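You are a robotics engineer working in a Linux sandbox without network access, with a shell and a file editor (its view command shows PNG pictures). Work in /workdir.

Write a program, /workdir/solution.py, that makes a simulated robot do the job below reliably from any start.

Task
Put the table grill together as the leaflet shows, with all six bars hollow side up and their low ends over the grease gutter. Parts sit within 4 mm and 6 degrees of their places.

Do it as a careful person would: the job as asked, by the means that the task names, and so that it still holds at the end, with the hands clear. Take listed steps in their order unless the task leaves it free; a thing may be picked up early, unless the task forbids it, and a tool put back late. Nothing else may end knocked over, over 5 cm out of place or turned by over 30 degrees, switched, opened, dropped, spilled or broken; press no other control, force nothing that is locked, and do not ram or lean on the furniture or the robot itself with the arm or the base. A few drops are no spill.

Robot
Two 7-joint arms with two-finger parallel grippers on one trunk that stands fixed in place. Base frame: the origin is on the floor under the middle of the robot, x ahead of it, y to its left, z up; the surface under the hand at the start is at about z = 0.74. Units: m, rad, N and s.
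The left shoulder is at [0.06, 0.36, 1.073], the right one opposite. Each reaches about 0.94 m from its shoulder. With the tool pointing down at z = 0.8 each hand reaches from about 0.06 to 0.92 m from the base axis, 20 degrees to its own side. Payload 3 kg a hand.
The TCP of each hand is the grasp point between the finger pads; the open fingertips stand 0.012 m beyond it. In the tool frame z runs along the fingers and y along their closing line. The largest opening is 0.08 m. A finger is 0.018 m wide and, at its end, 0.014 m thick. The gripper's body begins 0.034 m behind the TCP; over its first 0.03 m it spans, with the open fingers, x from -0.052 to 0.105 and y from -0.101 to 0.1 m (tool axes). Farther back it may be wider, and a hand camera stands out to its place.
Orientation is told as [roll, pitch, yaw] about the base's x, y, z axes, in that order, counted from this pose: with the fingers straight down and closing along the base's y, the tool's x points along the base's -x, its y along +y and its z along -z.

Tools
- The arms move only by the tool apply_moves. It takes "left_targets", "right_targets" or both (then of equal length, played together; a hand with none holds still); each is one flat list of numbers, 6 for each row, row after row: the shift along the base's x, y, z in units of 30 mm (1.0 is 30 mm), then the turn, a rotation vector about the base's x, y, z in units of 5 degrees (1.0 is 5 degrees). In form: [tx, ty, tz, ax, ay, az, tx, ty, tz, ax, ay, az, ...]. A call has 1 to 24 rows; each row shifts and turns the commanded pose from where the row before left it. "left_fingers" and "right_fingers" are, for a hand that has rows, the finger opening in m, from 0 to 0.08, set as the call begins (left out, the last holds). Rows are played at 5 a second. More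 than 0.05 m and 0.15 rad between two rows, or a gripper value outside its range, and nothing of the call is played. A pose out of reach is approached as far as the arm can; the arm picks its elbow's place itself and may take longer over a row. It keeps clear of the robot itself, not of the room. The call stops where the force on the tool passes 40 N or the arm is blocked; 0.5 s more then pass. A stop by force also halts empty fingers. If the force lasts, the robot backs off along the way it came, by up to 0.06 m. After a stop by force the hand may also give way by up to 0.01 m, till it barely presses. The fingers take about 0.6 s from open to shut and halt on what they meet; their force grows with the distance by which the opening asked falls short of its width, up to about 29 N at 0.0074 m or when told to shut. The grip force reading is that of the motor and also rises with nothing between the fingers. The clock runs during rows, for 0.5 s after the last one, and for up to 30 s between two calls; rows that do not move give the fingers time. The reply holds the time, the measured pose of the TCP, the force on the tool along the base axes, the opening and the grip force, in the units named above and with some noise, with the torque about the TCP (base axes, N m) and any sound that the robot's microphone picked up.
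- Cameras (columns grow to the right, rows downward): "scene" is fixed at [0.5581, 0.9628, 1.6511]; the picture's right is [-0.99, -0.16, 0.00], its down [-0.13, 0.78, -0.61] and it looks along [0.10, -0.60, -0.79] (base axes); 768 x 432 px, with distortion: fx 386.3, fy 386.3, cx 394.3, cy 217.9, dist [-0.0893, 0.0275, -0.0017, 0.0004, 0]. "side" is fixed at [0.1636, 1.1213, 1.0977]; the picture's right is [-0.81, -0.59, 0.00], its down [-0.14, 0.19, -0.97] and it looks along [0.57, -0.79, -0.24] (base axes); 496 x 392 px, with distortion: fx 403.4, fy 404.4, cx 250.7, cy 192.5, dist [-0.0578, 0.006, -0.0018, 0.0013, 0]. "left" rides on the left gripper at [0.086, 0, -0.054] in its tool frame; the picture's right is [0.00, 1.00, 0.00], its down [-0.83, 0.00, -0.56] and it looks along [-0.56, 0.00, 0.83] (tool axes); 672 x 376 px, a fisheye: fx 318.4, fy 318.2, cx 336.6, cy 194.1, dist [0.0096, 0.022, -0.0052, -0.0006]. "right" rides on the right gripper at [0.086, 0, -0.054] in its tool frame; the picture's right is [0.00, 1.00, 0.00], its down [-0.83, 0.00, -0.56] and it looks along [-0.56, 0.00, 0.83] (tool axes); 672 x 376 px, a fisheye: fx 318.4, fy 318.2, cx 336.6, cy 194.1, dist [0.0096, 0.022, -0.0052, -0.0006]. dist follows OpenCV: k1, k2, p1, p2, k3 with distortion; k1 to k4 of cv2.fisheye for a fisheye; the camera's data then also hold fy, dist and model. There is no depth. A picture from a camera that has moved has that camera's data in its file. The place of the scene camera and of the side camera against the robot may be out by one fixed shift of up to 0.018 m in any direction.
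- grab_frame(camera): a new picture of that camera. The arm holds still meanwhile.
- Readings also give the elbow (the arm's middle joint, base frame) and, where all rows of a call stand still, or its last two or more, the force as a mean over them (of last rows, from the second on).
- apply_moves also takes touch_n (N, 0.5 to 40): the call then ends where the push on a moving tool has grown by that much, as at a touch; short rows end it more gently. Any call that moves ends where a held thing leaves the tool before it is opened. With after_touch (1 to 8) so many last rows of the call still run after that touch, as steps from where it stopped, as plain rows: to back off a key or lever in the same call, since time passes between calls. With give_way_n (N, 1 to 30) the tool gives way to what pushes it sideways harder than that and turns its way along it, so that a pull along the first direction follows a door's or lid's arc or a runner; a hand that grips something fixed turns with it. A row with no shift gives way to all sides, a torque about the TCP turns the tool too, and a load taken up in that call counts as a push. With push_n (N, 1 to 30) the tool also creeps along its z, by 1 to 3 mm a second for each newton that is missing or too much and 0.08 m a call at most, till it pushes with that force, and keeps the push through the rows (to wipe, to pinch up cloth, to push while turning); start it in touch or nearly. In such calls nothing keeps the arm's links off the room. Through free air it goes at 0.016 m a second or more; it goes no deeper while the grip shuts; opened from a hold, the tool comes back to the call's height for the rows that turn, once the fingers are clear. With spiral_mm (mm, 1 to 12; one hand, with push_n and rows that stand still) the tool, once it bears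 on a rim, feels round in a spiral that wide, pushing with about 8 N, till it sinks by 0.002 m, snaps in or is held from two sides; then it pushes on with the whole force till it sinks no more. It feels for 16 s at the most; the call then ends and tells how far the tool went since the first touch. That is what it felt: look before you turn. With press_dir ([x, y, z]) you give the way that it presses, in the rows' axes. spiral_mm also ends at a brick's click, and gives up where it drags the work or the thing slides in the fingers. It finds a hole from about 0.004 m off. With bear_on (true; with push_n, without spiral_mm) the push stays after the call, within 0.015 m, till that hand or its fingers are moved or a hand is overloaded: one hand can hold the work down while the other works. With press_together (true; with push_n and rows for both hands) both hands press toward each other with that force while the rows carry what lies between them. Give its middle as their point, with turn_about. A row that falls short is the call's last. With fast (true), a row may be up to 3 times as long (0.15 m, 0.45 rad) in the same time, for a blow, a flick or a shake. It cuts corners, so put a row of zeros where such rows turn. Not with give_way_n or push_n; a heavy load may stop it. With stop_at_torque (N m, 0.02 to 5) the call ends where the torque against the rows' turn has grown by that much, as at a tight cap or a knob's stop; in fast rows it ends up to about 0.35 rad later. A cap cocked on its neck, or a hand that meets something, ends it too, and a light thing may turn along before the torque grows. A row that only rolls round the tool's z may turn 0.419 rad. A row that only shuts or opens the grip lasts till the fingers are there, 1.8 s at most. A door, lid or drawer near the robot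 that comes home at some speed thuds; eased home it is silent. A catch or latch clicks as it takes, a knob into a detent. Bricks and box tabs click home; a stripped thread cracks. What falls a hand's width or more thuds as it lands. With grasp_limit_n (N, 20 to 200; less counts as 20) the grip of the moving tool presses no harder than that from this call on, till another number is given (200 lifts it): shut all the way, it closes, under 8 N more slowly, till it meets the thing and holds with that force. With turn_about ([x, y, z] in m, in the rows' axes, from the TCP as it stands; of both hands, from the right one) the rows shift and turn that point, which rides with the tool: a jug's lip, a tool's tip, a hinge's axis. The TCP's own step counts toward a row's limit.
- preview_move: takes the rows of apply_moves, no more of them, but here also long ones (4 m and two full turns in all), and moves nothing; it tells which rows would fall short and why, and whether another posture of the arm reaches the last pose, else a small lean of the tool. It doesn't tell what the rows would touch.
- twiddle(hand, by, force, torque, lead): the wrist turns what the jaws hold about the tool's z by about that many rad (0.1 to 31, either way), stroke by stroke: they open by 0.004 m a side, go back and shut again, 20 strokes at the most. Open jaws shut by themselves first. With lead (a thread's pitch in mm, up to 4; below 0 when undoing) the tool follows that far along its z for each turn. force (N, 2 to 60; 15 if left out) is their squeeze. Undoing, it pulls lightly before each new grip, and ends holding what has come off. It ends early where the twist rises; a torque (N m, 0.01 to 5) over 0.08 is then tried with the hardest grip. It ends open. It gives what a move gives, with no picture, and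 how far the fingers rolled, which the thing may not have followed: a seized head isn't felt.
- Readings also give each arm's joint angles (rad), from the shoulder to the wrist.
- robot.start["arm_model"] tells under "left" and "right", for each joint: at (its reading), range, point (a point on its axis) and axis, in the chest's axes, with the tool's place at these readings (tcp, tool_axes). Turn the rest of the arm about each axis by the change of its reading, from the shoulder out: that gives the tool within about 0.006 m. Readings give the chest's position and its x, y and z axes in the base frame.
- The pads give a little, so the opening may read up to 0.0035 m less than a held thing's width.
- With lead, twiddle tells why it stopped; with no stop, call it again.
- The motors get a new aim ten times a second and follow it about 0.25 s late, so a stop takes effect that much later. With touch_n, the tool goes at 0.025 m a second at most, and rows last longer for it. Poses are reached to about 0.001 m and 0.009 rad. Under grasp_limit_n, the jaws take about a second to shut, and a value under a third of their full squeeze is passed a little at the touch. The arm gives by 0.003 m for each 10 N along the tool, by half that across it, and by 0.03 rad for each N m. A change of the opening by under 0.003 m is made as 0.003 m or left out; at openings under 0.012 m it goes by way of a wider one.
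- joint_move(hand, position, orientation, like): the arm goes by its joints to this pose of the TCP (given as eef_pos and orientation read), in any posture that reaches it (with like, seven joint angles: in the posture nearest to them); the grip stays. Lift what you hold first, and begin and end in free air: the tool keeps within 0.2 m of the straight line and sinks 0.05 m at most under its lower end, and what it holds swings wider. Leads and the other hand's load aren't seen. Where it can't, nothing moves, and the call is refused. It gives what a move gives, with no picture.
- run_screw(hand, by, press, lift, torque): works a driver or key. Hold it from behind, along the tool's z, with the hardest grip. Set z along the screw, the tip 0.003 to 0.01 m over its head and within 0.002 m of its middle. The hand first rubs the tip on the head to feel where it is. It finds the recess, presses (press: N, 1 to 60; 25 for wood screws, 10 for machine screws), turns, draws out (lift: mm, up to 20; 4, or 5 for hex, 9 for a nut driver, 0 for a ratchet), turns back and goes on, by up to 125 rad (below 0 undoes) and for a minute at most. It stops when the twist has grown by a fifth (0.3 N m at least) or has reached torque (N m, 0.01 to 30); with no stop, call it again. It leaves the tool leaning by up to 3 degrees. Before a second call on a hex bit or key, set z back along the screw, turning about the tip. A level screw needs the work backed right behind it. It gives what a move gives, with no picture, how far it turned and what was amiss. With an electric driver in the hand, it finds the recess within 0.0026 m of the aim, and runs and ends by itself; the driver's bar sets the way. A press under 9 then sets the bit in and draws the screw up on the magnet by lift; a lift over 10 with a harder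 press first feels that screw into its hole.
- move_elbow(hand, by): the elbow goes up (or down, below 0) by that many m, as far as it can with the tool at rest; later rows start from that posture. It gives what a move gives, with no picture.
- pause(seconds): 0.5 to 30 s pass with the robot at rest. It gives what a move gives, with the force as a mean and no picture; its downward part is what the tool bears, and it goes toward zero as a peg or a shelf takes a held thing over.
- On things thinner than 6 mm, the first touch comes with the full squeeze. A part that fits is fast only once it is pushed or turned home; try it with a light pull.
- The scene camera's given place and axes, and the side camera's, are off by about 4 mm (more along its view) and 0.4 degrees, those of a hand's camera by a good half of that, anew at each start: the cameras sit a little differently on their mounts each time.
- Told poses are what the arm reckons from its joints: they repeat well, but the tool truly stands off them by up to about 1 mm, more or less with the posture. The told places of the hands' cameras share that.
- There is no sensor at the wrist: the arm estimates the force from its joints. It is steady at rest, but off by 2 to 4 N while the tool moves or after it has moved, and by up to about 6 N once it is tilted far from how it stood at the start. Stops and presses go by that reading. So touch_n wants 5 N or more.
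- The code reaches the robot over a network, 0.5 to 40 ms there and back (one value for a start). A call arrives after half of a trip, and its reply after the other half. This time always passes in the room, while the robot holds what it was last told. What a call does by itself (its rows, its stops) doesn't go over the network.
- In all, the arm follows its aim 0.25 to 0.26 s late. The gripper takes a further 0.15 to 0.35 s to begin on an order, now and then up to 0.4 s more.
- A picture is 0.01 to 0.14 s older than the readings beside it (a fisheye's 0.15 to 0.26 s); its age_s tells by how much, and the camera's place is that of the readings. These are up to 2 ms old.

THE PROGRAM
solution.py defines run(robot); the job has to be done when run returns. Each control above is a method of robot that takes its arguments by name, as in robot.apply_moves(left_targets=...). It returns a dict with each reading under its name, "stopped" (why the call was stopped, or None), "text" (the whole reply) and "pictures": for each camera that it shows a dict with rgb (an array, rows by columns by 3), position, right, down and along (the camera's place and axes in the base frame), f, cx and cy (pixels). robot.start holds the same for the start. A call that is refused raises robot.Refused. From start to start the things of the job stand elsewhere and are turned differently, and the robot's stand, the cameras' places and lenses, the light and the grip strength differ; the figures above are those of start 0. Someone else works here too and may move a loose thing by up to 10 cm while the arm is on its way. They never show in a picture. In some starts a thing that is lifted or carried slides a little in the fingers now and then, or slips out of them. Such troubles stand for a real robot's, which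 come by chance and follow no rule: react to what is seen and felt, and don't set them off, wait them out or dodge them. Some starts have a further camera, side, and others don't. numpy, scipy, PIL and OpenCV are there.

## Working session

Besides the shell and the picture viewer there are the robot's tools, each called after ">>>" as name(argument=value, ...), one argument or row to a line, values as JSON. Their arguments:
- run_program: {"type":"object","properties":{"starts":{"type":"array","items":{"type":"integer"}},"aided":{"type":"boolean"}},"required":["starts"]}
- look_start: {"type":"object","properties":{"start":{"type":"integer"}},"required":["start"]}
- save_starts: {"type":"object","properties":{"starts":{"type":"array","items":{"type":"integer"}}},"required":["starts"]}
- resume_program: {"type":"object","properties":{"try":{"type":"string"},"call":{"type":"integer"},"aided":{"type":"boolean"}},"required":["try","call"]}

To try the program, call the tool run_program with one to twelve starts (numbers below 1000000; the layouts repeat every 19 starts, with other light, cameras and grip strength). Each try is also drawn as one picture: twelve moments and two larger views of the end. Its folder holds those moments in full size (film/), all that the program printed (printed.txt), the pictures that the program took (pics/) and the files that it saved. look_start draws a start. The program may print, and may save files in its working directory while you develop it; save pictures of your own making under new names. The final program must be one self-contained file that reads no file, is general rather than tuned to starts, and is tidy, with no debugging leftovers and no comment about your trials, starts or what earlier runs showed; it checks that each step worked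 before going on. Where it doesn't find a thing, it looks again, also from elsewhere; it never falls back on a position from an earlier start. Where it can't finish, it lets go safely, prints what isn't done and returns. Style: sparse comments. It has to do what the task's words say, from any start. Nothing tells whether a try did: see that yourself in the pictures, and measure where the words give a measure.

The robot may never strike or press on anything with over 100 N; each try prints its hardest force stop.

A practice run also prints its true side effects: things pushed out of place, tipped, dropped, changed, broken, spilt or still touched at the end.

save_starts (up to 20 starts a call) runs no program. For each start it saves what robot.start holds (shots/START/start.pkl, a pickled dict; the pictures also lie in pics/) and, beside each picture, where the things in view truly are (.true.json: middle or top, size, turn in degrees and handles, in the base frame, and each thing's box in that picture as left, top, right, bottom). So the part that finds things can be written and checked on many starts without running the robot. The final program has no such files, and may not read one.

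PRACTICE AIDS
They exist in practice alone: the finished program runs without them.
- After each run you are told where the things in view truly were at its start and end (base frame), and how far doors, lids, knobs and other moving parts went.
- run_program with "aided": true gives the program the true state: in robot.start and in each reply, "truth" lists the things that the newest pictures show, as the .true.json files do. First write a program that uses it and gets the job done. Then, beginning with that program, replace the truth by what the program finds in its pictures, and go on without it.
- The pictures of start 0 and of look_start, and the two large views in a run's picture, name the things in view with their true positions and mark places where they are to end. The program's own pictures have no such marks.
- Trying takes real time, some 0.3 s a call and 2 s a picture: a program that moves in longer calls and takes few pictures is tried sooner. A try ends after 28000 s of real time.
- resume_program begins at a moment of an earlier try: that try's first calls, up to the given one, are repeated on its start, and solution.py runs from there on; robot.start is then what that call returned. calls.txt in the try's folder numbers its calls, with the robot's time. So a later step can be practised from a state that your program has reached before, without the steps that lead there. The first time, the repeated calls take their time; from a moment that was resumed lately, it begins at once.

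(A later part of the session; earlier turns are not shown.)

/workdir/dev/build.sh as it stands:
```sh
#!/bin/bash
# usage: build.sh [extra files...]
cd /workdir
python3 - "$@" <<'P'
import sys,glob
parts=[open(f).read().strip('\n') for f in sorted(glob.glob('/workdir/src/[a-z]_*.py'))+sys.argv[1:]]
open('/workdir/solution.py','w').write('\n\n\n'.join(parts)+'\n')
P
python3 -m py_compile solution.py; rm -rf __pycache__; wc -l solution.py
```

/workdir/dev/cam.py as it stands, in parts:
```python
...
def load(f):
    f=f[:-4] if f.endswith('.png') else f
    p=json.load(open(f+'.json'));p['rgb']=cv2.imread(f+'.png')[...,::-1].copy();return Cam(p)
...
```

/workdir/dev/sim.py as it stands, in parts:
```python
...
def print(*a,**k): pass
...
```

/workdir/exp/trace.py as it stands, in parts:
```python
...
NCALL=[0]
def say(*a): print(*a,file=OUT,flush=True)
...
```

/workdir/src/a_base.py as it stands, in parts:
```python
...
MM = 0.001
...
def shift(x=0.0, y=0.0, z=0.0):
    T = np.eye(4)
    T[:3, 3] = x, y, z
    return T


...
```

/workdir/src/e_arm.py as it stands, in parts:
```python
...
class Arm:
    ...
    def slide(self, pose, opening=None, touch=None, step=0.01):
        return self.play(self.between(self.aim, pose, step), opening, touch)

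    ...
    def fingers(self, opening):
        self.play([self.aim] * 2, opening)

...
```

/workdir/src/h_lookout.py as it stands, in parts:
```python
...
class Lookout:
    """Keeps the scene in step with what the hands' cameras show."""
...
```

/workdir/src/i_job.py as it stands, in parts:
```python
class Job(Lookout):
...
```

>>> run_program(
  starts=[138,139,140,141,142,143,144,145,146,147,148,120],
  aided=true,
)

```text
start 138: the program ran to its end; ended at 545 s after 273 calls; force stops 0; side effects: none; picture: runs/033_start138/film.png
truly, at the start (base frame, m): table brazier middle [0.843, 0.012, 0.789], turned -92.0 degrees; coal pan middle [0.84, 0.482, 0.754], turned 8.0 degrees; grease gutter middle [0.638, 0.007, 0.75], turned 84.0 degrees; notched rail middle [0.794, 0.298, 0.771], turned 8.0 degrees; notched rail middle [0.8, 0.249, 0.771], turned 8.0 degrees; grill bar middle [0.786, -0.204, 0.769], turned -89.0 degrees; grill bar middle [0.786, -0.244, 0.769], turned -89.0 degrees; grill bar middle [0.787, -0.284, 0.769], turned -89.0 degrees; grill bar middle [0.788, -0.324, 0.769], turned -89.0 degrees; grill bar middle [0.789, -0.364, 0.769], turned -89.0 degrees; grill bar middle [0.79, -0.404, 0.769], turned -89.0 degrees; slotted block middle [0.797, 0.273, 0.752], turned -82.0 degrees
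truly, at the end (base frame, m): table brazier middle [0.662, 0.053, 0.789], turned -92.0 degrees; coal pan middle [0.681, 0.053, 0.778], turned 89.0 degrees; grease gutter middle [0.581, 0.056, 0.808], turned 89.0 degrees; notched rail middle [0.62, 0.054, 0.823], turned -92.0 degrees; notched rail middle [0.74, 0.05, 0.831], turned -92.0 degrees; grill bar middle [0.665, -0.038, 0.846], turned -92.0 degrees; grill bar middle [0.67, 0.142, 0.846], turned -92.0 degrees; grill bar middle [0.668, 0.07, 0.846], turned -92.0 degrees; grill bar middle [0.667, 0.034, 0.846], turned -92.0 degrees; grill bar middle [0.666, -0.002, 0.846], turned -92.0 degrees; grill bar middle [0.669, 0.106, 0.846], turned -92.0 degrees
The grill is put together.
real 537 cpu 53

start 139: the program ran to its end; ended at 569 s after 286 calls; force stops 0; side effects: none; picture: runs/033_start139/film.png
truly, at the start (base frame, m): table brazier middle [0.789, 0.171, 0.789], turned -89.0 degrees; coal pan middle [0.681, 0.626, 0.754], turned -92.0 degrees; grease gutter middle [0.622, 0.167, 0.75], turned -78.0 degrees; notched rail middle [0.708, 0.441, 0.771], turned 5.0 degrees; notched rail middle [0.712, 0.391, 0.771], turned 5.0 degrees; grill bar middle [0.665, -0.055, 0.769], turned -78.0 degrees; grill bar middle [0.673, -0.095, 0.769], turned -78.0 degrees; grill bar middle [0.682, -0.134, 0.769], turned -78.0 degrees; grill bar middle [0.69, -0.173, 0.769], turned -78.0 degrees; grill bar middle [0.698, -0.212, 0.769], turned -78.0 degrees; grill bar middle [0.707, -0.251, 0.769], turned -78.0 degrees; notched block middle [0.686, -0.153, 0.754], turned -78.0 degrees; slotted block middle [0.71, 0.416, 0.752], turned -85.0 degrees
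truly, at the end (base frame, m): table brazier middle [0.73, 0.156, 0.789], turned -89.0 degrees; coal pan middle [0.748, 0.155, 0.778], turned -88.0 degrees; grease gutter middle [0.648, 0.154, 0.808], turned -89.0 degrees; notched rail middle [0.808, 0.157, 0.831], turned -89.0 degrees; notched rail middle [0.688, 0.155, 0.823], turned -89.0 degrees; grill bar middle [0.733, 0.246, 0.846], turned -89.0 degrees; grill bar middle [0.733, 0.21, 0.846], turned -89.0 degrees; grill bar middle [0.734, 0.174, 0.846], turned -89.0 degrees; grill bar middle [0.736, 0.066, 0.846], turned -89.0 degrees; grill bar middle [0.734, 0.138, 0.846], turned -89.0 degrees; grill bar middle [0.736, 0.102, 0.846], turned -89.0 degrees
Trying again: the gutter has left the fingers.
The grill is put together.
real 559 cpu 58

start 140: the program ran to its end; ended at 542 s after 272 calls; force stops 0; side effects: none; picture: runs/033_start140/film.png
truly, at the start (base frame, m): table brazier middle [0.899, 0.104, 0.789], turned -93.0 degrees; coal pan middle [0.833, 0.521, 0.754], turned 164.0 degrees; grease gutter middle [0.684, 0.273, 0.75], turned -99.0 degrees; notched rail middle [0.864, 0.37, 0.771], turned -4.0 degrees; notched rail middle [0.861, 0.32, 0.771], turned -4.0 degrees; grill bar middle [0.773, -0.115, 0.769], turned -98.0 degrees; grill bar middle [0.767, -0.155, 0.769], turned -98.0 degrees; grill bar middle [0.762, -0.194, 0.769], turned -98.0 degrees; grill bar middle [0.756, -0.234, 0.769], turned -98.0 degrees; grill bar middle [0.751, -0.274, 0.769], turned -98.0 degrees; grill bar middle [0.746, -0.313, 0.769], turned -98.0 degrees; notched block middle [0.759, -0.214, 0.754], turned -98.0 degrees
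truly, at the end (base frame, m): table brazier middle [0.722, 0.122, 0.789], turned -93.0 degrees; coal pan middle [0.74, 0.121, 0.778], turned 87.0 degrees; grease gutter middle [0.641, 0.125, 0.808], turned -93.0 degrees; notched rail middle [0.8, 0.119, 0.831], turned -92.0 degrees; notched rail middle [0.68, 0.124, 0.823], turned 87.0 degrees; grill bar middle [0.723, 0.032, 0.846], turned -93.0 degrees; grill bar middle [0.731, 0.212, 0.846], turned -93.0 degrees; grill bar middle [0.725, 0.068, 0.846], turned -93.0 degrees; grill bar middle [0.726, 0.104, 0.846], turned -93.0 degrees; grill bar middle [0.728, 0.14, 0.846], turned -93.0 degrees; grill bar middle [0.73, 0.176, 0.846], turned -93.0 degrees
The grill is put together.
real 538 cpu 52

start 141: the program ran to its end; ended at 559 s after 286 calls; force stops 0; side effects: none; picture: runs/033_start141/film.png
truly, at the start (base frame, m): table brazier middle [0.781, 0.201, 0.789], turned 0.0 degrees; coal pan middle [0.662, 0.708, 0.754], turned -67.0 degrees; grease gutter middle [0.711, 0.34, 0.75], turned -4.0 degrees; notched rail middle [0.785, 0.512, 0.771], turned 4.0 degrees; notched rail middle [0.788, 0.462, 0.771], turned 4.0 degrees; grill bar middle [0.639, -0.035, 0.769], turned -56.0 degrees; grill bar middle [0.661, -0.068, 0.769], turned -56.0 degrees; grill bar middle [0.683, -0.102, 0.769], turned -56.0 degrees; grill bar middle [0.706, -0.135, 0.769], turned -56.0 degrees; grill bar middle [0.728, -0.168, 0.769], turned -56.0 degrees; grill bar middle [0.75, -0.202, 0.769], turned -56.0 degrees
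truly, at the end (base frame, m): table brazier middle [0.726, 0.144, 0.789], turned -1.0 degrees; coal pan middle [0.726, 0.162, 0.778], turned -1.0 degrees; grease gutter middle [0.725, 0.063, 0.808], turned 179.0 degrees; notched rail middle [0.725, 0.103, 0.823], turned -1.0 degrees; notched rail middle [0.727, 0.222, 0.831], turned -1.0 degrees; grill bar middle [0.78, 0.15, 0.846], turned 179.0 degrees; grill bar middle [0.816, 0.149, 0.846], turned -1.0 degrees; grill bar middle [0.744, 0.15, 0.846], turned 179.0 degrees; grill bar middle [0.636, 0.15, 0.846], turned -1.0 degrees; grill bar middle [0.672, 0.149, 0.846], turned -1.0 degrees; grill bar middle [0.708, 0.148, 0.846], turned -1.0 degrees
Trying again: the left arm was stopped on its way.
Trying again: the gutter has left the fingers.
The grill is put together.
real 557 cpu 62

start 142: the program ran to its end; ended at 525 s after 270 calls; force stops 0; side effects: none; picture: runs/033_start142/film.png
truly, at the start (base frame, m): table brazier middle [0.813, 0.06, 0.789], turned -85.0 degrees; coal pan middle [0.749, 0.505, 0.754], turned 57.0 degrees; grease gutter middle [0.623, 0.169, 0.75], turned -86.0 degrees; notched rail middle [0.821, 0.329, 0.771], turned 6.0 degrees; notched rail middle [0.827, 0.279, 0.771], turned 6.0 degrees; grill bar middle [0.742, -0.182, 0.769], turned -95.0 degrees; grill bar middle [0.738, -0.222, 0.769], turned -95.0 degrees; grill bar middle [0.734, -0.262, 0.769], turned -95.0 degrees; grill bar middle [0.731, -0.301, 0.769], turned -95.0 degrees; grill bar middle [0.727, -0.341, 0.769], turned -95.0 degrees; grill bar middle [0.724, -0.381, 0.769], turned -95.0 degrees; notched block middle [0.733, -0.281, 0.754], turned -95.0 degrees; slotted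 block middle [0.824, 0.304, 0.752], turned -84.0 degrees
truly, at the end (base frame, m): table brazier middle [0.693, 0.061, 0.789], turned -85.0 degrees; coal pan middle [0.711, 0.064, 0.778], turned 95.0 degrees; grease gutter middle [0.612, 0.054, 0.808], turned -85.0 degrees; notched rail middle [0.77, 0.069, 0.831], turned -85.0 degrees; notched rail middle [0.651, 0.058, 0.823], turned -85.0 degrees; grill bar middle [0.697, 0.08, 0.846], turned -85.0 degrees; grill bar middle [0.703, 0.008, 0.846], turned -85.0 degrees; grill bar middle [0.69, 0.152, 0.846], turned -85.0 degrees; grill bar middle [0.693, 0.116, 0.846], turned -85.0 degrees; grill bar middle [0.7, 0.044, 0.846], turned -85.0 degrees; grill bar middle [0.706, -0.027, 0.846], turned -85.0 degrees
The grill is put together.
real 533 cpu 52

start 143: the program ran to its end; ended at 551 s after 281 calls; force stops 0; side effects: none; picture: runs/033_start143/film.png
truly, at the start (base frame, m): table brazier middle [0.823, 0.221, 0.789], turned 80.0 degrees; coal pan middle [0.765, 0.692, 0.754], turned 153.0 degrees; grease gutter middle [0.646, 0.213, 0.75], turned -92.0 degrees; notched rail middle [0.751, 0.51, 0.771], turned 3.0 degrees; notched rail middle [0.753, 0.46, 0.771], turned 3.0 degrees; grill bar middle [0.791, -0.05, 0.769], turned -120.0 degrees; grill bar middle [0.771, -0.084, 0.769], turned -120.0 degrees; grill bar middle [0.751, -0.119, 0.769], turned -120.0 degrees; grill bar middle [0.731, -0.154, 0.769], turned -120.0 degrees; grill bar middle [0.711, -0.188, 0.769], turned -120.0 degrees; grill bar middle [0.691, -0.223, 0.769], turned -120.0 degrees; notched block middle [0.741, -0.136, 0.754], turned -120.0 degrees
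truly, at the end (base frame, m): table brazier middle [0.704, 0.207, 0.789], turned 81.0 degrees; coal pan middle [0.688, 0.209, 0.778], turned -99.0 degrees; grease gutter middle [0.785, 0.194, 0.808], turned -99.0 degrees; notched rail middle [0.746, 0.201, 0.823], turned -99.0 degrees; notched rail middle [0.627, 0.219, 0.831], turned -99.0 degrees; grill bar middle [0.713, 0.297, 0.846], turned -99.0 degrees; grill bar middle [0.707, 0.262, 0.846], turned -99.0 degrees; grill bar middle [0.701, 0.226, 0.846], turned -99.0 degrees; grill bar middle [0.696, 0.19, 0.846], turned -99.0 degrees; grill bar middle [0.685, 0.119, 0.846], turned -99.0 degrees; grill bar middle [0.691, 0.155, 0.846], turned -99.0 degrees
Trying again: the gutter is no longer where it was.
The grill is put together.
real 559 cpu 59

start 144: the program ran to its end; ended at 470 s after 246 calls; force stops 0; side effects: none; picture: runs/033_start144/film.png
truly, at the start (base frame, m): table brazier middle [0.737, 0.09, 0.789], turned -90.0 degrees; coal pan middle [0.755, 0.532, 0.754], turned 10.0 degrees; grease gutter middle [0.578, 0.156, 0.75], turned -101.0 degrees; notched rail middle [0.723, 0.372, 0.771], turned -5.0 degrees; notched rail middle [0.719, 0.322, 0.771], turned -5.0 degrees; grill bar middle [0.826, -0.196, 0.769], turned -123.0 degrees; grill bar middle [0.804, -0.229, 0.769], turned -123.0 degrees; grill bar middle [0.782, -0.263, 0.769], turned -123.0 degrees; grill bar middle [0.76, -0.296, 0.769], turned -123.0 degrees; grill bar middle [0.738, -0.33, 0.769], turned -123.0 degrees; grill bar middle [0.716, -0.363, 0.769], turned -123.0 degrees; notched block middle [0.771, -0.28, 0.754], turned -123.0 degrees; slotted block middle [0.721, 0.347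, 0.752], turned -95.0 degrees
truly, at the end (base frame, m): table brazier middle [0.737, 0.09, 0.789], turned -90.0 degrees; coal pan middle [0.755, 0.091, 0.778], turned -90.0 degrees; grease gutter middle [0.655, 0.09, 0.808], turned -90.0 degrees; notched rail middle [0.814, 0.09, 0.831], turned -90.0 degrees; notched rail middle [0.695, 0.09, 0.823], turned -90.0 degrees; grill bar middle [0.741, 0.036, 0.846], turned -90.0 degrees; grill bar middle [0.741, 0.0, 0.846], turned -90.0 degrees; grill bar middle [0.742, 0.072, 0.846], turned -90.0 degrees; grill bar middle [0.742, 0.108, 0.846], turned -90.0 degrees; grill bar middle [0.741, 0.144, 0.846], turned -90.0 degrees; grill bar middle [0.741, 0.18, 0.846], turned -90.0 degrees
The grill is put together.
real 505 cpu 48

start 145: the program ran to its end; ended at 522 s after 266 calls; force stops 0; side effects: none; picture: runs/033_start145/film.png
truly, at the start (base frame, m): table brazier middle [0.803, 0.229, 0.789], turned -93.0 degrees; coal pan middle [0.846, 0.674, 0.754], turned 50.0 degrees; grease gutter middle [0.574, -0.094, 0.75], turned -85.0 degrees; notched rail middle [0.674, 0.48, 0.771], turned 2.0 degrees; notched rail middle [0.675, 0.43, 0.771], turned 2.0 degrees; grill bar middle [0.721, 0.017, 0.769], turned -86.0 degrees; grill bar middle [0.723, -0.023, 0.769], turned -86.0 degrees; grill bar middle [0.726, -0.062, 0.769], turned -86.0 degrees; grill bar middle [0.729, -0.102, 0.769], turned -86.0 degrees; grill bar middle [0.731, -0.142, 0.769], turned -86.0 degrees; grill bar middle [0.734, -0.182, 0.769], turned -86.0 degrees; slotted block middle [0.674, 0.455, 0.752], turned -88.0 degrees; notched block middle [0.727, -0.082, 0.754], turned -86.0 degrees
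truly, at the end (base frame, m): table brazier middle [0.762, 0.246, 0.789], turned -93.0 degrees; coal pan middle [0.78, 0.245, 0.778], turned 87.0 degrees; grease gutter middle [0.68, 0.25, 0.808], turned -93.0 degrees; notched rail middle [0.721, 0.249, 0.823], turned -93.0 degrees; notched rail middle [0.84, 0.242, 0.831], turned -93.0 degrees; grill bar middle [0.772, 0.336, 0.846], turned -93.0 degrees; grill bar middle [0.765, 0.192, 0.846], turned -93.0 degrees; grill bar middle [0.767, 0.228, 0.846], turned -93.0 degrees; grill bar middle [0.768, 0.264, 0.846], turned -93.0 degrees; grill bar middle [0.771, 0.3, 0.846], turned -93.0 degrees; grill bar middle [0.762, 0.156, 0.846], turned -93.0 degrees; slotted block middle [0.674, 0.455, 0.752], turned -88.0 degrees
The grill is put together.
real 518 cpu 50

start 146: the program ran to its end; ended at 484 s after 251 calls; force stops 0; side effects: none; picture: runs/033_start146/film.png
truly, at the start (base frame, m): table brazier middle [0.818, 0.103, 0.789], turned -87.0 degrees; coal pan middle [0.717, 0.582, 0.754], turned 70.0 degrees; grease gutter middle [0.569, 0.17, 0.75], turned -92.0 degrees; notched rail middle [0.781, 0.374, 0.771], turned 9.0 degrees; notched rail middle [0.789, 0.325, 0.771], turned 9.0 degrees; grill bar middle [0.62, -0.106, 0.769], turned -78.0 degrees; grill bar middle [0.628, -0.145, 0.769], turned -78.0 degrees; grill bar middle [0.636, -0.185, 0.769], turned -78.0 degrees; grill bar middle [0.644, -0.224, 0.769], turned -78.0 degrees; grill bar middle [0.652, -0.263, 0.769], turned -78.0 degrees; grill bar middle [0.66, -0.302, 0.769], turned -78.0 degrees; notched block middle [0.64, -0.204, 0.754], turned -78.0 degrees; slotted block middle [0.785, 0.349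, 0.752], turned -81.0 degrees
truly, at the end (base frame, m): table brazier middle [0.74, 0.086, 0.789], turned -87.0 degrees; coal pan middle [0.758, 0.087, 0.778], turned 93.0 degrees; grease gutter middle [0.659, 0.081, 0.808], turned -87.0 degrees; notched rail middle [0.818, 0.09, 0.831], turned -87.0 degrees; notched rail middle [0.699, 0.084, 0.823], turned -87.0 degrees; grill bar middle [0.743, 0.14, 0.846], turned -87.0 degrees; grill bar middle [0.741, 0.176, 0.846], turned -87.0 degrees; grill bar middle [0.75, -0.004, 0.846], turned -87.0 degrees; grill bar middle [0.748, 0.032, 0.846], turned -87.0 degrees; grill bar middle [0.747, 0.068, 0.846], turned -87.0 degrees; grill bar middle [0.745, 0.104, 0.846], turned -87.0 degrees
The grill is put together.
real 512 cpu 49

start 147: the program ran to its end; ended at 476 s after 244 calls; force stops 0; side effects: none; picture: runs/033_start147/film.png
truly, at the start (base frame, m): table brazier middle [0.743, 0.167, 0.789], turned -95.0 degrees; coal pan middle [0.788, 0.637, 0.754], turned 116.0 degrees; grease gutter middle [0.569, 0.191, 0.75], turned -93.0 degrees; notched rail middle [0.69, 0.423, 0.771], turned 2.0 degrees; notched rail middle [0.691, 0.373, 0.771], turned 2.0 degrees; grill bar middle [0.701, -0.059, 0.769], turned -112.0 degrees; grill bar middle [0.687, -0.096, 0.769], turned -112.0 degrees; grill bar middle [0.672, -0.133, 0.769], turned -112.0 degrees; grill bar middle [0.657, -0.171, 0.769], turned -112.0 degrees; grill bar middle [0.642, -0.208, 0.769], turned -112.0 degrees; grill bar middle [0.628, -0.245, 0.769], turned -112.0 degrees; notched block middle [0.664, -0.152, 0.754], turned -112.0 degrees; slotted block middle [0.691, 0.398, 0.752], turned -88.0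 degrees
truly, at the end (base frame, m): table brazier middle [0.743, 0.167, 0.789], turned -95.0 degrees; coal pan middle [0.761, 0.166, 0.778], turned 85.0 degrees; grease gutter middle [0.663, 0.175, 0.808], turned -95.0 degrees; notched rail middle [0.701, 0.17, 0.823], turned -95.0 degrees; notched rail middle [0.821, 0.16, 0.831], turned -95.0 degrees; grill bar middle [0.74, 0.077, 0.846], turned 85.0 degrees; grill bar middle [0.747, 0.148, 0.846], turned -95.0 degrees; grill bar middle [0.75, 0.184, 0.846], turned -95.0 degrees; grill bar middle [0.753, 0.22, 0.846], turned -95.0 degrees; grill bar middle [0.756, 0.256, 0.846], turned -95.0 degrees; grill bar middle [0.744, 0.112, 0.846], turned -95.0 degrees; slotted block middle [0.691, 0.398, 0.752], turned -88.0 degrees
The grill is put together.
real 475 cpu 45

start 148: the program ran to its end; ended at 556 s after 288 calls; force stops 0; side effects: none; picture: runs/033_start148/film.png
truly, at the start (base frame, m): table brazier middle [0.768, 0.149, 0.789], turned -179.0 degrees; coal pan middle [0.715, 0.683, 0.754], turned -110.0 degrees; grease gutter middle [0.665, 0.321, 0.75], turned -168.0 degrees; notched rail middle [0.666, 0.49, 0.771], turned 1.0 degrees; notched rail middle [0.667, 0.44, 0.771], turned 1.0 degrees; grill bar middle [0.731, -0.021, 0.769], turned -71.0 degrees; grill bar middle [0.744, -0.059, 0.769], turned -71.0 degrees; grill bar middle [0.757, -0.096, 0.769], turned -71.0 degrees; grill bar middle [0.77, -0.134, 0.769], turned -71.0 degrees; grill bar middle [0.783, -0.172, 0.769], turned -71.0 degrees; grill bar middle [0.796, -0.21, 0.769], turned -71.0 degrees; notched block middle [0.763, -0.115, 0.754], turned -71.0 degrees; slotted block middle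 [0.667, 0.465, 0.752], turned -89.0 degrees
truly, at the end (base frame, m): table brazier middle [0.67, 0.163, 0.789], turned -179.0 degrees; coal pan middle [0.669, 0.145, 0.778], turned -179.0 degrees; grease gutter middle [0.669, 0.244, 0.808], turned -179.0 degrees; notched rail middle [0.67, 0.085, 0.831], turned 1.0 degrees; notched rail middle [0.669, 0.205, 0.823], turned 1.0 degrees; grill bar middle [0.724, 0.158, 0.846], turned 0.0 degrees; grill bar middle [0.76, 0.159, 0.846], turned -180.0 degrees; grill bar middle [0.58, 0.156, 0.846], turned 0.0 degrees; grill bar middle [0.616, 0.156, 0.846], turned 0.0 degrees; grill bar middle [0.652, 0.158, 0.846], turned 0.0 degrees; grill bar middle [0.688, 0.158, 0.846], turned 0.0 degrees; slotted block middle [0.666, 0.465, 0.752], turned -89.0 degrees
The grill is put together.
real 547 cpu 58

start 120: the program ran to its end; ended at 539 s after 275 calls; force stops 0; side effects: none; picture: runs/033_start120/film.png
truly, at the start (base frame, m): table brazier middle [0.789, 0.171, 0.789], turned -89.0 degrees; coal pan middle [0.681, 0.626, 0.754], turned -92.0 degrees; grease gutter middle [0.622, 0.167, 0.75], turned -78.0 degrees; notched rail middle [0.708, 0.441, 0.771], turned 5.0 degrees; notched rail middle [0.712, 0.391, 0.771], turned 5.0 degrees; grill bar middle [0.665, -0.055, 0.769], turned -78.0 degrees; grill bar middle [0.673, -0.095, 0.769], turned -78.0 degrees; grill bar middle [0.682, -0.134, 0.769], turned -78.0 degrees; grill bar middle [0.69, -0.173, 0.769], turned -78.0 degrees; grill bar middle [0.698, -0.212, 0.769], turned -78.0 degrees; grill bar middle [0.707, -0.251, 0.769], turned -78.0 degrees; slotted block middle [0.71, 0.416, 0.752], turned -85.0 degrees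; notched block middle [0.686, -0.153, 0.754], turned -78.0 degrees
truly, at the end (base frame, m): table brazier middle [0.75, 0.156, 0.789], turned -88.0 degrees; coal pan middle [0.767, 0.157, 0.778], turned -88.0 degrees; grease gutter middle [0.669, 0.153, 0.808], turned -88.0 degrees; notched rail middle [0.708, 0.155, 0.823], turned -88.0 degrees; notched rail middle [0.827, 0.159, 0.831], turned -88.0 degrees; grill bar middle [0.755, 0.174, 0.846], turned -88.0 degrees; grill bar middle [0.753, 0.21, 0.846], turned -88.0 degrees; grill bar middle [0.752, 0.246, 0.846], turned -88.0 degrees; grill bar middle [0.758, 0.067, 0.846], turned -88.0 degrees; grill bar middle [0.756, 0.102, 0.846], turned -88.0 degrees; grill bar middle [0.756, 0.139, 0.846], turned -88.0 degrees
The grill is put together.
real 548 cpu 54
```

```bash
cd /workdir && python3 dev/grade.py 033
```

```text
033_start120 worst 1.9 pan (-0,-1,0) gut (0,0,0) rail (-0,-0,0) (-0,-1,0) bar y (-1,-1,-0,-1,-2,-1) drag1 
033_start138 worst 1.4 pan (-1,1,0) gut (-0,0,0) rail (0,-0,0) (0,0,0) bar y (-1,-1,-1,-0,-0,0) drag1 
033_start139 worst 2.3 pan (1,-0,0) gut (1,-1,0) rail (0,0,0) (0,-0,0) bar y (-1,-2,-2,-2,-1,-2) drag1 find1 
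033_start140 worst 1.8 pan (0,0,0) gut (1,0,0) rail (-1,0,0) (0,-0,0) bar y (-2,-1,-1,-1,-0,-0) drag1 
033_start141 worst 2.3 pan (-0,-0,0) gut (0,0,0) rail (-0,1,0) (-0,0,0) bar y (-2,-2,-2,0,1,1) drag1 nudge1 find1 Trouble the left arm was stopped on its way
033_start142 worst 1.4 pan (-1,0,0) gut (-0,0,0) rail (-1,-1,0) (-1,-0,0) bar y (-1,-1,-0,-1,-1,-1) drag1 
033_start143 worst 2.0 pan (-1,-2,0) gut (-0,-1,0) rail (1,-0,0) (-0,-0,0) bar y (-1,-1,-1,-0,-0,-1) drag1 find1 Trouble the gutter is no longer where it was
033_start144 worst 2.0 pan (-1,0,0) gut (-0,-0,0) rail (0,-1,0) (-0,-0,0) bar y (-2,-2,-1,-1,-2,-2)  
033_start145 worst 1.3 pan (0,0,0) gut (0,-1,0) rail (-1,1,0) (-0,0,0) bar y (-1,0,-1,-0,-0,-1) drag1 nudge1 
033_start146 worst 1.0 pan (-0,0,0) gut (1,0,0) rail (0,0,0) (-0,1,0) bar y (-0,-0,-0,0,-1,-1) drag1 
033_start147 worst 1.5 pan (-1,0,0) gut (-1,1,0) rail (1,-0,0) (0,0,0) bar y (-1,-1,-1,-0,-0,-1)  
033_start148 worst 1.4 pan (1,-0,0) gut (-0,0,0) rail (1,-0,0) (0,-0,0) bar y (-0,-0,-1,-1,0,-1) drag1 nudge2 
```

```bash
cd /workdir && cat dev/ctx.sh; for s in 139 141; do grep -n -B7 -A3 -E "^find .*call [0-9]{2,3} " runs/033_start$s/trace.txt | awk -F'[-:]' '$1>200' | grep -v " fit " | cut -c1-170 | tail -9; echo; done; grep -h -E "stopped" runs/0{20,22,23,27,28,33}*/trace.txt | sed -E 's/[0-9.]+/N/g' | sort | uniq -c | sort -rn | cut -c1-200 | head
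```

```text
#!/bin/bash
# ctx.sh RUN PATTERN BEFORE AFTER [nth]
f=$(ls -d /workdir/runs/$1*)/trace.txt
n=$(grep -n -- "$2" $f | sed -n "${5:-1}p" | cut -d: -f1)
[ -z "$n" ] && echo none && exit
sed -n "$((n>$3?n-$3:1)),$((n+$4))p" $f | sed 's/ err \[.*//; s/  */ /g; s/the commanded pose.*//' | cut -c1-165
258-       play 123 left ok 7.0 miss [-0.4  0.6 -1.5] [ 0.2 -0.  -0.2] F [1.  1.8 0.9] w 11.0
260-       play 126 left ok 7.0 miss [-0.8 -0.2 -0.6] [ 0.2 -0.  -0.2] F [2.  1.9 1.4] w 11.0
261-       play 127 left ok None miss [-0.6 -0.2 -0.5] [ 0.  -0.  -0.1] F [1.3 2.1 1.7] w 2.6
262-       stopped 128 stopped in row 10 (left hand): the held thing left the tool; the commanded pose is now the measured one
263-       play 128 left STOP None miss [0.8 0.3 2.9] [ 0.  -0.  -0.1] F [ 0.2  1.  -0.5] w 0.0
264:find gutter call 128 t 329 cpu 38 q [-0.4  0.5 -0.1  2.2  0.1  0.5 -2.1] [-0.  -0.4 -0.5  2.5 -0.2  1.  -0.3]
265-       play 129 left ok None miss [-0.5 -0.9 -0.1] [-0.3  0.   0. ] F [ 1.2  0.9 -0.2] w 79.9
266-       play 131 left ok None miss [-0.3  0.6  0. ] [-0.   0.1  0.1] F [ 0.3 -0.1  0.4] w 79.9

240-       play 107 left ok 7.0 miss [0.5 0.1 0.6] [-0.1  0.1  0.2] F [-1.8  0.6  1.4] w 11.2
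241-       play 108 left ok None miss [0.5 0.  0.4] [0.  0.1 0. ] F [-1.8  0.9  1.3] w 2.5
242-place left gutter berth(brazier 0 [  0.  -99.5  58. ] [  0.   0. 180.]) call 109 t 302 cpu 39 q [-0.2  0.5  0.2  2.2 -0.2  0.5 -1.5] [ 0.3 -0.5 -0.7  2.5 -0.4  1.1 -0
243-       stopped 110 stopped in row 4 (left hand): the held thing left the tool; the commanded pose is now the measured one
244-       play 110 left STOP None miss [282.8 -18.3  88.8] [-0.   0.1  3.1] F [-1.8  1.1 -0.2] w 0.0
245-!! Trouble the left arm was stopped on its way
246:find gutter call 110 t 302 cpu 39 q [-0.2  0.4  0.2  2.3 -0.2  0.6 -1.5] [ 0.3 -0.5 -0.7  2.5 -0.4  1.1 -0.2]
247-       play 111 left ok None miss [ 0.3  0.2 -0.1] [-0.2 -0.2 -0.1] F [-2.1 -1.3  0.6] w 79.6
248-       play 113 left ok None miss [ 0.5  0.7 -0.1] [-0.2 -0.2 -0.1] F [-2.3 -0.5 -0.4] w 79.6

     24        stopped N stopped in row N (left hand): the force on the tool changed by as much as was asked; the commanded pose now lies on the row's line, as far along as the tool got
      9        stopped N stopped in row N (left hand): the held thing left the tool; the commanded pose is now the measured one
      5 !! Trouble the left arm was stopped on its way
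      3        stopped N stopped in row N (right hand): the force on the tool changed by as much as was asked; the commanded pose now lies on the row's line, as far along as the tool got
```

```bash
cd /workdir && for f in $(grep -l "left the tool" runs/0{20,22,23,27,28,33}*/trace.txt); do echo $f; grep -B4 -A1 "left the tool" $f | grep -E "^(place|pick)|left the|STOP" | sed -E 's/berth.*call/call/; s/ q \[.*//; s/; the comm.*//; s/  */ /g' | cut -c1-110; done
```

```text
runs/020_start104/trace.txt
 stopped 26 stopped in row 16 (left hand): the held thing left the tool
 play 26 left STOP 7.0 miss [-0.2 -0.5 -0.3] [ 0.2 -0.4 0.1] F [1. 0.1 1. ] w 0.0
place left coal pan call 51 t 127 cpu 25
 stopped 52 stopped in row 7 (left hand): the held thing left the tool
runs/023_start107/trace.txt
place left rail call 77 t 225 cpu 24
 stopped 78 stopped in row 16 (left hand): the held thing left the tool
 play 78 left STOP None miss [31.5 10.9 -0.8] [ 3.3 0.2 19.1] F [ 0.3 0.1 -0.2] w 0.0
runs/023_start108/trace.txt
place left rail call 76 t 203 cpu 24
 stopped 77 stopped in row 17 (left hand): the held thing left the tool
 play 77 left STOP None miss [ 43.2 -20.6 -3.7] [ -3.6 0. -18.5] F [1.8 1.5 0.2] w 0.0
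runs/023_start110/trace.txt
place left coal pan call 34 t 136 cpu 24
 stopped 35 stopped in row 5 (left hand): the held thing left the tool
runs/028_start120/trace.txt
 stopped 74 stopped in row 12 (left hand): the held thing left the tool
 play 74 left STOP None miss [-0.2 -0.4 -0.5] [-0. -0.2 0. ] F [ 0.7 -1.4 0.1] w 0.0
runs/028_start131/trace.txt
 stopped 22 stopped in row 12 (left hand): the held thing left the tool
 play 22 left STOP None miss [-0.1 -0.1 -0.3] [-0. -0. -0.] F [ 0.2 -0.8 -1.1] w 0.0
runs/033_start139/trace.txt
 stopped 128 stopped in row 10 (left hand): the held thing left the tool
 play 128 left STOP None miss [0.8 0.3 2.9] [ 0. -0. -0.1] F [ 0.2 1. -0.5] w 0.0
runs/033_start141/trace.txt
place left gutter call 109 t 302 cpu 39
 stopped 110 stopped in row 4 (left hand): the held thing left the tool
 play 110 left STOP None miss [282.8 -18.3 88.8] [-0. 0.1 3.1] F [-1.8 1.1 -0.2] w 0.0
```

```bash
cd /workdir && grep -E "^!!" runs/0{20,22,23,27,28,29,33}*/trace.txt | sed 's/runs.//; s/.trace.txt:!! Trouble//' | sort | uniq -c | cut -c1-100; dev/ctx.sh 033_start148 "^nudge" 12 14 | grep -v "fit bar v" | cut -c1-130
```

```text
      1 020_start101 the brazier is no longer where it was
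      1 020_start104 the gutter has left the fingers
      1 020_start104 the gutter is no longer where it was
      1 020_start104 the left arm was stopped on its way
      1 020_start104/trace.txt:!! Stuck the gutter could not be found
      1 023_start107 the left arm was stopped on its way
      1 023_start108 the left arm was stopped on its way
      1 023_start109/trace.txt:!! Stuck the rail lies askew in the fingers
      1 023_start110 the left arm was stopped on its way
      2 023_start114 the fingers did not get hold of the bar
      1 023_start115 the brazier is no longer where it was
      2 028_start118 the fingers did not get hold of the bar
      4 028_start118 the gutter is no longer where it was
      1 033_start141 the left arm was stopped on its way
      1 033_start143 the gutter is no longer where it was
 fit brazier+ v [79] d [-0.1 0.2 -0.6] [0. 0. 0.1] sup 0.93 n 820 m 1.88
 fit gutter v [78, 79] d [-0. 0.1 -0. ] [0. 0. 0.2] sup 0.84 n 88 m 1.70
 => error gutter 0 [-3. 1.3 -0. ] [-0. 0. 0.6]
 => error bar 1 [ 2.2 0.4 -0.1] [-0. -0. -0.2]
 => error bar 0 [1. 0.2 0. ] [-0. 0. -0.2]
 => error bar 5 [ 0.6 0.2 -0.2] [-0. -0. -0.2]
 => error bar 4 [ 1.1 0.4 -0.2] [-0. -0. -0.3]
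 => error bar 3 [ 2.8 0.4 -0. ] [-0. -0. -0.3]
 => error bar 2 [ 0.2 0.5 -0.4] [-0. -0. -0.3]
nudge bar call 264 t 513 cpu 55 q [-0.4 -0.4 -0.1 2.5 -0. 1. -0.5] [ 0.6 0.8 0.1 1. -0. 1.3 -0.9]
 play 266 left ok None miss [0.3 0.2 0.1] [-0.1 0.2 0.1] F [-2.2 0.7 -1. ] w 12.5
 play 267 left ok 7.0 miss [ 0.5 0.1 -0.1] [-0.1 0.2 0.1] F [-1.7 -0.2 1.4] w 12.5
 fit brazier+ v [80] d [-0.1 -0.9 0.8] [-0. -0. -0.4] sup 0.95 n 480 m 1.92
 play 270 left ok None miss [ 0.3 0.3 -3.1] [0.1 0. 0.1] F [-3.7 1.5 6.3] w 12.5
 play 271 left ok None miss [-2.7 0.1 0.1] [-0.1 -0.1 -0.1] F [-3.1 -1.7 5.7] w 12.5
 play 272 left ok None miss [ 1. -0.2 3. ] [ 0. 0. -0.] F [-0.5 1.2 -2.1] w 12.5
inspect left ['bar'] call 272 t 526 cpu 56 q [ 0.1 0.7 0.3 1.6 -0.1 0.8 -1.2] [-0.1 -0.4 -0.4 2.5 -0.2 1. -0.3]
 fit brazier+ v [81] d [ 0.3 -1. 0.6] [-0. -0. 0.2] sup 0.94 n 836 m 1.90
 => error bar 1 [ 0.3 0.4 -0.1] [-0. -0. -0.3]
nudge bar call 274 t 528 cpu 56 q [ 0.2 0.6 0.2 1.3 -0.4 1.4 -1.1] [-0.1 -0.4 -0.4 2.5 -0.2 1. -0.3]
 play 275 left ok None miss [-0.1 0.3 -0.4] [-0.2 -0.1 0. ] F [-1.5 -0.7 -1.1] w 12.5
 play 276 left ok 7.0 miss [-0.5 -0. 0.1] [-0.1 -0.1 0.2] F [-1.5 0.7 0.5] w 12.5
 fit brazier+ v [82] d [-0.2 1.3 0.4] [-0. -0. -0.1] sup 0.94 n 425 m 1.89
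```

```bash
cd /workdir && grep -E "^(pick|place|find|drag|!!|inspect)" runs/020_start104/trace.txt | cut -c1-100 | head -30; python3 - <<'E'
import json
L=json.load(open('/workdir/runs/020_start104/log.json'));last=None
for i,l in enumerate(L):
    for t in l.get('truth',[]):
        if 'gutter' in t[0] and t[1:]!=last: print(i,t[1:]);last=t[1:]
E
```

```text
pick left gutter [36.  12.5 19. ] [180.  -0.   0.] berth(None None [613.  338.5 740. ] [ 0.  0. 90.]
place left gutter berth(None None [613.  338.5 740. ] [ 0.  0. 90.]) call 22 t 77 cpu 19
!! Trouble the gutter has left the fingers
find gutter call 26 t 87 cpu 19
drag left [  0. -81.  57.] [  0. 180.   0.] [711.5  61.9 739.3] [ -0.    0.  -85.1] call 30 t 94 cpu
pick left coal pan [-21.9 -53.5  25.8] [  -0. -170.   -0.] berth(brazier 0 [ 0.  0. 24.] [0. 0. 0.])
place left coal pan berth(brazier 0 [ 0.  0. 24.] [0. 0. 0.]) call 51 t 127 cpu 25
!! Trouble the left arm was stopped on its way
find coal pan call 52 t 129 cpu 25
pick left coal pan [-21.9 -53.5  25.8] [  -0. -170.   -0.] berth(brazier 0 [ 0.  0. 24.] [0. 0. 0.])
place left coal pan berth(brazier 0 [ 0.  0. 24.] [0. 0. 0.]) call 65 t 149 cpu 28
inspect left ['coal pan'] call 76 t 172 cpu 29
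pick left rail [ 0. -0. 30.] [180.  -0.   0.] berth(brazier 1 [  0. -60.  62.] [  0.   0. 180.]) cal
place left rail berth(brazier 1 [  0. -60.  62.] [  0.   0. 180.]) call 87 t 188 cpu 30
inspect left ['rail'] call 97 t 209 cpu 31
pick left rail [ 0. -0. 30.] [180.  -0.   0.] berth(brazier 0 [ 0. 60. 70.] [  0.   0. 180.]) call 9
place left rail berth(brazier 0 [ 0. 60. 70.] [  0.   0. 180.]) call 108 t 225 cpu 31
inspect left ['rail', 'rail'] call 118 t 244 cpu 32
pick left gutter [-36.  -12.5  19. ] [  0. 180.   0.] berth(brazier 0 [  0.  -99.5  58. ] [0. 0. 0.]
!! Trouble the gutter is no longer where it was
find gutter call 125 t 253 cpu 33
!! Stuck the gutter could not be found
0 [[0.623, 0.169, 0.75], -86.0]
8 [[0.613, 0.338, 0.931], -90.0]
9 [[0.612, 0.339, 0.75], -91.0]
37 [[0.689, 0.304, 0.75], -89.0]
```

```bash
cd /workdir; cat > exp/x12.py <<'E'
_lh=Lookout.look_holding
DROPPED={}
RNG=np.random.default_rng(1)
def look_holding(self,arm,part):
    DROPPED[part]=DROPPED.get(part,0)+1
    if DROPPED[part]==2 and self.goal.carrier:
        h=RNG.uniform(0,0.035);arm.slide(shift(z=h)@arm.aim)
        say('DROP',part.name,'%.0f'%((h+part.kind.hover)/MM),'call',NCALL[0]);print('drop',part.name,'%.0f'%((h+part.kind.hover)/MM),end='; ')
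        arm.fingers(part.kind.width+3*MM);arm.fingers(0.0)
    return _lh(self,arm,part)
Lookout.look_holding=look_holding
Job.PATIENCE=40
import builtins
def print(*a,**k):
    if not str(a[0]).startswith('Trying'): builtins.print(*a,**k)
E
dev/build.sh exp/common.py exp/trace.py exp/x12.py
```

```text
1598 solution.py
```

>>> run_program(
  starts=[144,147,137,146],
  aided=true,
)

```text
start 144: the program ran to its end; ended at 620 s after 287 calls; force stops 0; side effects: none; picture: runs/034_start144/film.png
truly, at the start (base frame, m): table brazier middle [0.737, 0.09, 0.789], turned -90.0 degrees; coal pan middle [0.755, 0.532, 0.754], turned 10.0 degrees; grease gutter middle [0.578, 0.156, 0.75], turned -101.0 degrees; notched rail middle [0.723, 0.372, 0.771], turned -5.0 degrees; notched rail middle [0.719, 0.322, 0.771], turned -5.0 degrees; grill bar middle [0.826, -0.196, 0.769], turned -123.0 degrees; grill bar middle [0.804, -0.229, 0.769], turned -123.0 degrees; grill bar middle [0.782, -0.263, 0.769], turned -123.0 degrees; grill bar middle [0.76, -0.296, 0.769], turned -123.0 degrees; grill bar middle [0.738, -0.33, 0.769], turned -123.0 degrees; grill bar middle [0.716, -0.363, 0.769], turned -123.0 degrees; notched block middle [0.771, -0.28, 0.754], turned -123.0 degrees; slotted block middle [0.721, 0.347, 0.752], turned -95.0 degrees
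truly, at the end (base frame, m): table brazier middle [0.737, 0.09, 0.789], turned -90.0 degrees; coal pan middle [0.754, 0.091, 0.778], turned -90.0 degrees; grease gutter middle [0.655, 0.09, 0.808], turned -90.0 degrees; notched rail middle [0.814, 0.091, 0.831], turned -90.0 degrees; notched rail middle [0.694, 0.09, 0.823], turned -90.0 degrees; grill bar middle [0.74, 0.072, 0.846], turned -89.0 degrees; grill bar middle [0.74, 0.036, 0.846], turned -89.0 degrees; grill bar middle [0.74, 0.0, 0.846], turned -90.0 degrees; grill bar middle [0.741, 0.108, 0.846], turned -89.0 degrees; grill bar middle [0.741, 0.144, 0.846], turned -89.0 degrees; grill bar middle [0.74, 0.18, 0.846], turned -89.0 degrees
drop coal pan 68; drop rail 75; drop rail 47; drop gutter 58; drop bar 36; drop bar 40; drop bar 54; drop bar 39; drop bar 44; drop bar 26; The grill is put together.
real 482 cpu 70

start 147: the program ran to its end; ended at 528 s after 258 calls; force stops 0; side effects: none; picture: runs/034_start147/film.png
truly, at the start (base frame, m): table brazier middle [0.743, 0.167, 0.789], turned -95.0 degrees; coal pan middle [0.788, 0.637, 0.754], turned 116.0 degrees; grease gutter middle [0.569, 0.191, 0.75], turned -93.0 degrees; notched rail middle [0.69, 0.423, 0.771], turned 2.0 degrees; notched rail middle [0.691, 0.373, 0.771], turned 2.0 degrees; grill bar middle [0.701, -0.059, 0.769], turned -112.0 degrees; grill bar middle [0.687, -0.096, 0.769], turned -112.0 degrees; grill bar middle [0.672, -0.133, 0.769], turned -112.0 degrees; grill bar middle [0.657, -0.171, 0.769], turned -112.0 degrees; grill bar middle [0.642, -0.208, 0.769], turned -112.0 degrees; grill bar middle [0.628, -0.245, 0.769], turned -112.0 degrees; notched block middle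 [0.664, -0.152, 0.754], turned -112.0 degrees; slotted block middle [0.691, 0.398, 0.752], turned -88.0 degrees
truly, at the end (base frame, m): table brazier middle [0.743, 0.167, 0.789], turned -95.0 degrees; coal pan middle [0.761, 0.166, 0.778], turned 85.0 degrees; grease gutter middle [0.662, 0.174, 0.808], turned -95.0 degrees; notched rail middle [0.701, 0.172, 0.823], turned -95.0 degrees; notched rail middle [0.821, 0.16, 0.831], turned -95.0 degrees; grill bar middle [0.738, 0.078, 0.846], turned 84.0 degrees; grill bar middle [0.751, 0.221, 0.846], turned -96.0 degrees; grill bar middle [0.745, 0.149, 0.846], turned -96.0 degrees; grill bar middle [0.747, 0.185, 0.846], turned -96.0 degrees; grill bar middle [0.755, 0.257, 0.846], turned -96.0 degrees; grill bar middle [0.741, 0.113, 0.846], turned -96.0 degrees; slotted block middle [0.691, 0.398, 0.752], turned -88.0 degrees
drop coal pan 68; drop rail 75; drop rail 47; drop gutter 58; drop bar 36; drop bar 40; drop bar 54; drop bar 39; drop bar 44; drop bar 26; The grill is put together.
real 415 cpu 57

start 137: the program ran to its end; ended at 564 s after 271 calls; force stops 0; side effects: none; picture: runs/034_start137/film.png
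truly, at the start (base frame, m): table brazier middle [0.778, 0.216, 0.789], turned -87.0 degrees; coal pan middle [0.781, 0.685, 0.754], turned 149.0 degrees; grease gutter middle [0.634, 0.341, 0.75], turned -92.0 degrees; notched rail middle [0.779, 0.533, 0.771], turned -1.0 degrees; notched rail middle [0.778, 0.483, 0.771], turned -1.0 degrees; grill bar middle [0.685, -0.012, 0.769], turned -68.0 degrees; grill bar middle [0.701, -0.049, 0.769], turned -68.0 degrees; grill bar middle [0.716, -0.086, 0.769], turned -68.0 degrees; grill bar middle [0.731, -0.123, 0.769], turned -68.0 degrees; grill bar middle [0.746, -0.16, 0.769], turned -68.0 degrees; grill bar middle [0.762, -0.197, 0.769], turned -68.0 degrees; notched block middle [0.723, -0.104, 0.754], turned -68.0 degrees
truly, at the end (base frame, m): table brazier middle [0.663, 0.217, 0.789], turned -86.0 degrees; coal pan middle [0.681, 0.219, 0.778], turned 95.0 degrees; grease gutter middle [0.582, 0.212, 0.808], turned -86.0 degrees; notched rail middle [0.621, 0.215, 0.823], turned -86.0 degrees; notched rail middle [0.741, 0.223, 0.831], turned -86.0 degrees; grill bar middle [0.666, 0.236, 0.846], turned -86.0 degrees; grill bar middle [0.665, 0.272, 0.846], turned -86.0 degrees; grill bar middle [0.662, 0.308, 0.846], turned -86.0 degrees; grill bar middle [0.673, 0.164, 0.846], turned -86.0 degrees; grill bar middle [0.676, 0.128, 0.846], turned -86.0 degrees; grill bar middle [0.669, 0.2, 0.846], turned -86.0 degrees
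drop coal pan 68; drop rail 75; drop rail 47; drop gutter 58; drop bar 36; drop bar 40; drop bar 54; drop bar 39; drop bar 44; drop bar 26; The grill is put together.
real 448 cpu 64

start 146: the program ran to its end; ended at 658 s after 323 calls; force stops 0; side effects: none; picture: runs/034_start146/film.png
truly, at the start (base frame, m): table brazier middle [0.818, 0.103, 0.789], turned -87.0 degrees; coal pan middle [0.717, 0.582, 0.754], turned 70.0 degrees; grease gutter middle [0.569, 0.17, 0.75], turned -92.0 degrees; notched rail middle [0.781, 0.374, 0.771], turned 9.0 degrees; notched rail middle [0.789, 0.325, 0.771], turned 9.0 degrees; grill bar middle [0.62, -0.106, 0.769], turned -78.0 degrees; grill bar middle [0.628, -0.145, 0.769], turned -78.0 degrees; grill bar middle [0.636, -0.185, 0.769], turned -78.0 degrees; grill bar middle [0.644, -0.224, 0.769], turned -78.0 degrees; grill bar middle [0.652, -0.263, 0.769], turned -78.0 degrees; grill bar middle [0.66, -0.302, 0.769], turned -78.0 degrees; notched block middle [0.64, -0.204, 0.754], turned -78.0 degrees; slotted block middle [0.785, 0.349, 0.752], turned -81.0 degrees
truly, at the end (base frame, m): table brazier middle [0.74, 0.087, 0.789], turned -87.0 degrees; coal pan middle [0.759, 0.088, 0.778], turned 93.0 degrees; grease gutter middle [0.658, 0.082, 0.808], turned -87.0 degrees; notched rail middle [0.818, 0.091, 0.831], turned -87.0 degrees; notched rail middle [0.698, 0.085, 0.823], turned -87.0 degrees; grill bar middle [0.742, 0.141, 0.846], turned -87.0 degrees; grill bar middle [0.739, 0.177, 0.846], turned -87.0 degrees; grill bar middle [0.747, 0.033, 0.846], turned -87.0 degrees; grill bar middle [0.745, 0.069, 0.846], turned -87.0 degrees; grill bar middle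 [0.748, -0.003, 0.846], turned -87.0 degrees; grill bar middle [0.743, 0.105, 0.846], turned -87.0 degrees
drop coal pan 68; drop rail 75; drop rail 47; drop gutter 58; drop bar 36; drop bar 40; drop bar 54; drop bar 39; drop bar 44; drop bar 26; The grill is put together.
real 514 cpu 66
```

```bash
cd /workdir && python3 dev/grade.py 034 | sed 's/Trouble the [a-z ]* has left the fingers/slip/g'
```

```text
034_start137 worst 1.8 pan (-1,0,0) gut (-1,0,0) rail (-1,-0,0) (-1,0,0) bar y (-1,-0,-2,-1,0,1) drag1 find10 slip | slip | slip | slip | slip | slip | slip | slip | slip | slip
034_start144 worst 3.0 pan (-1,-1,0) gut (-0,-0,0) rail (-1,-1,0) (-0,-1,0) bar y (-3,-2,-2,-3,-3,-3) adjust1 find11 Trouble the coal pan is no longer where it was | slip | slip | slip | slip | slip | slip | slip | slip | slip | slip
034_start146 worst 2.7 pan (-0,1,0) gut (1,-1,0) rail (0,0,0) (-0,-0,0) bar y (-2,-1,-2,-2,-2,-3) drag1 nudge1 adjust1 find12 slip | slip | slip | Trouble the left arm was stopped on its way | slip | slip | slip | slip | slip | slip | slip
034_start147 worst 3.6 pan (-1,0,0) gut (0,0,0) rail (-1,-0,0) (0,0,0) bar y (-2,-3,-4,-2,-3,-3) find10 slip | slip | slip | slip | slip | slip | slip | slip | slip | slip
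```

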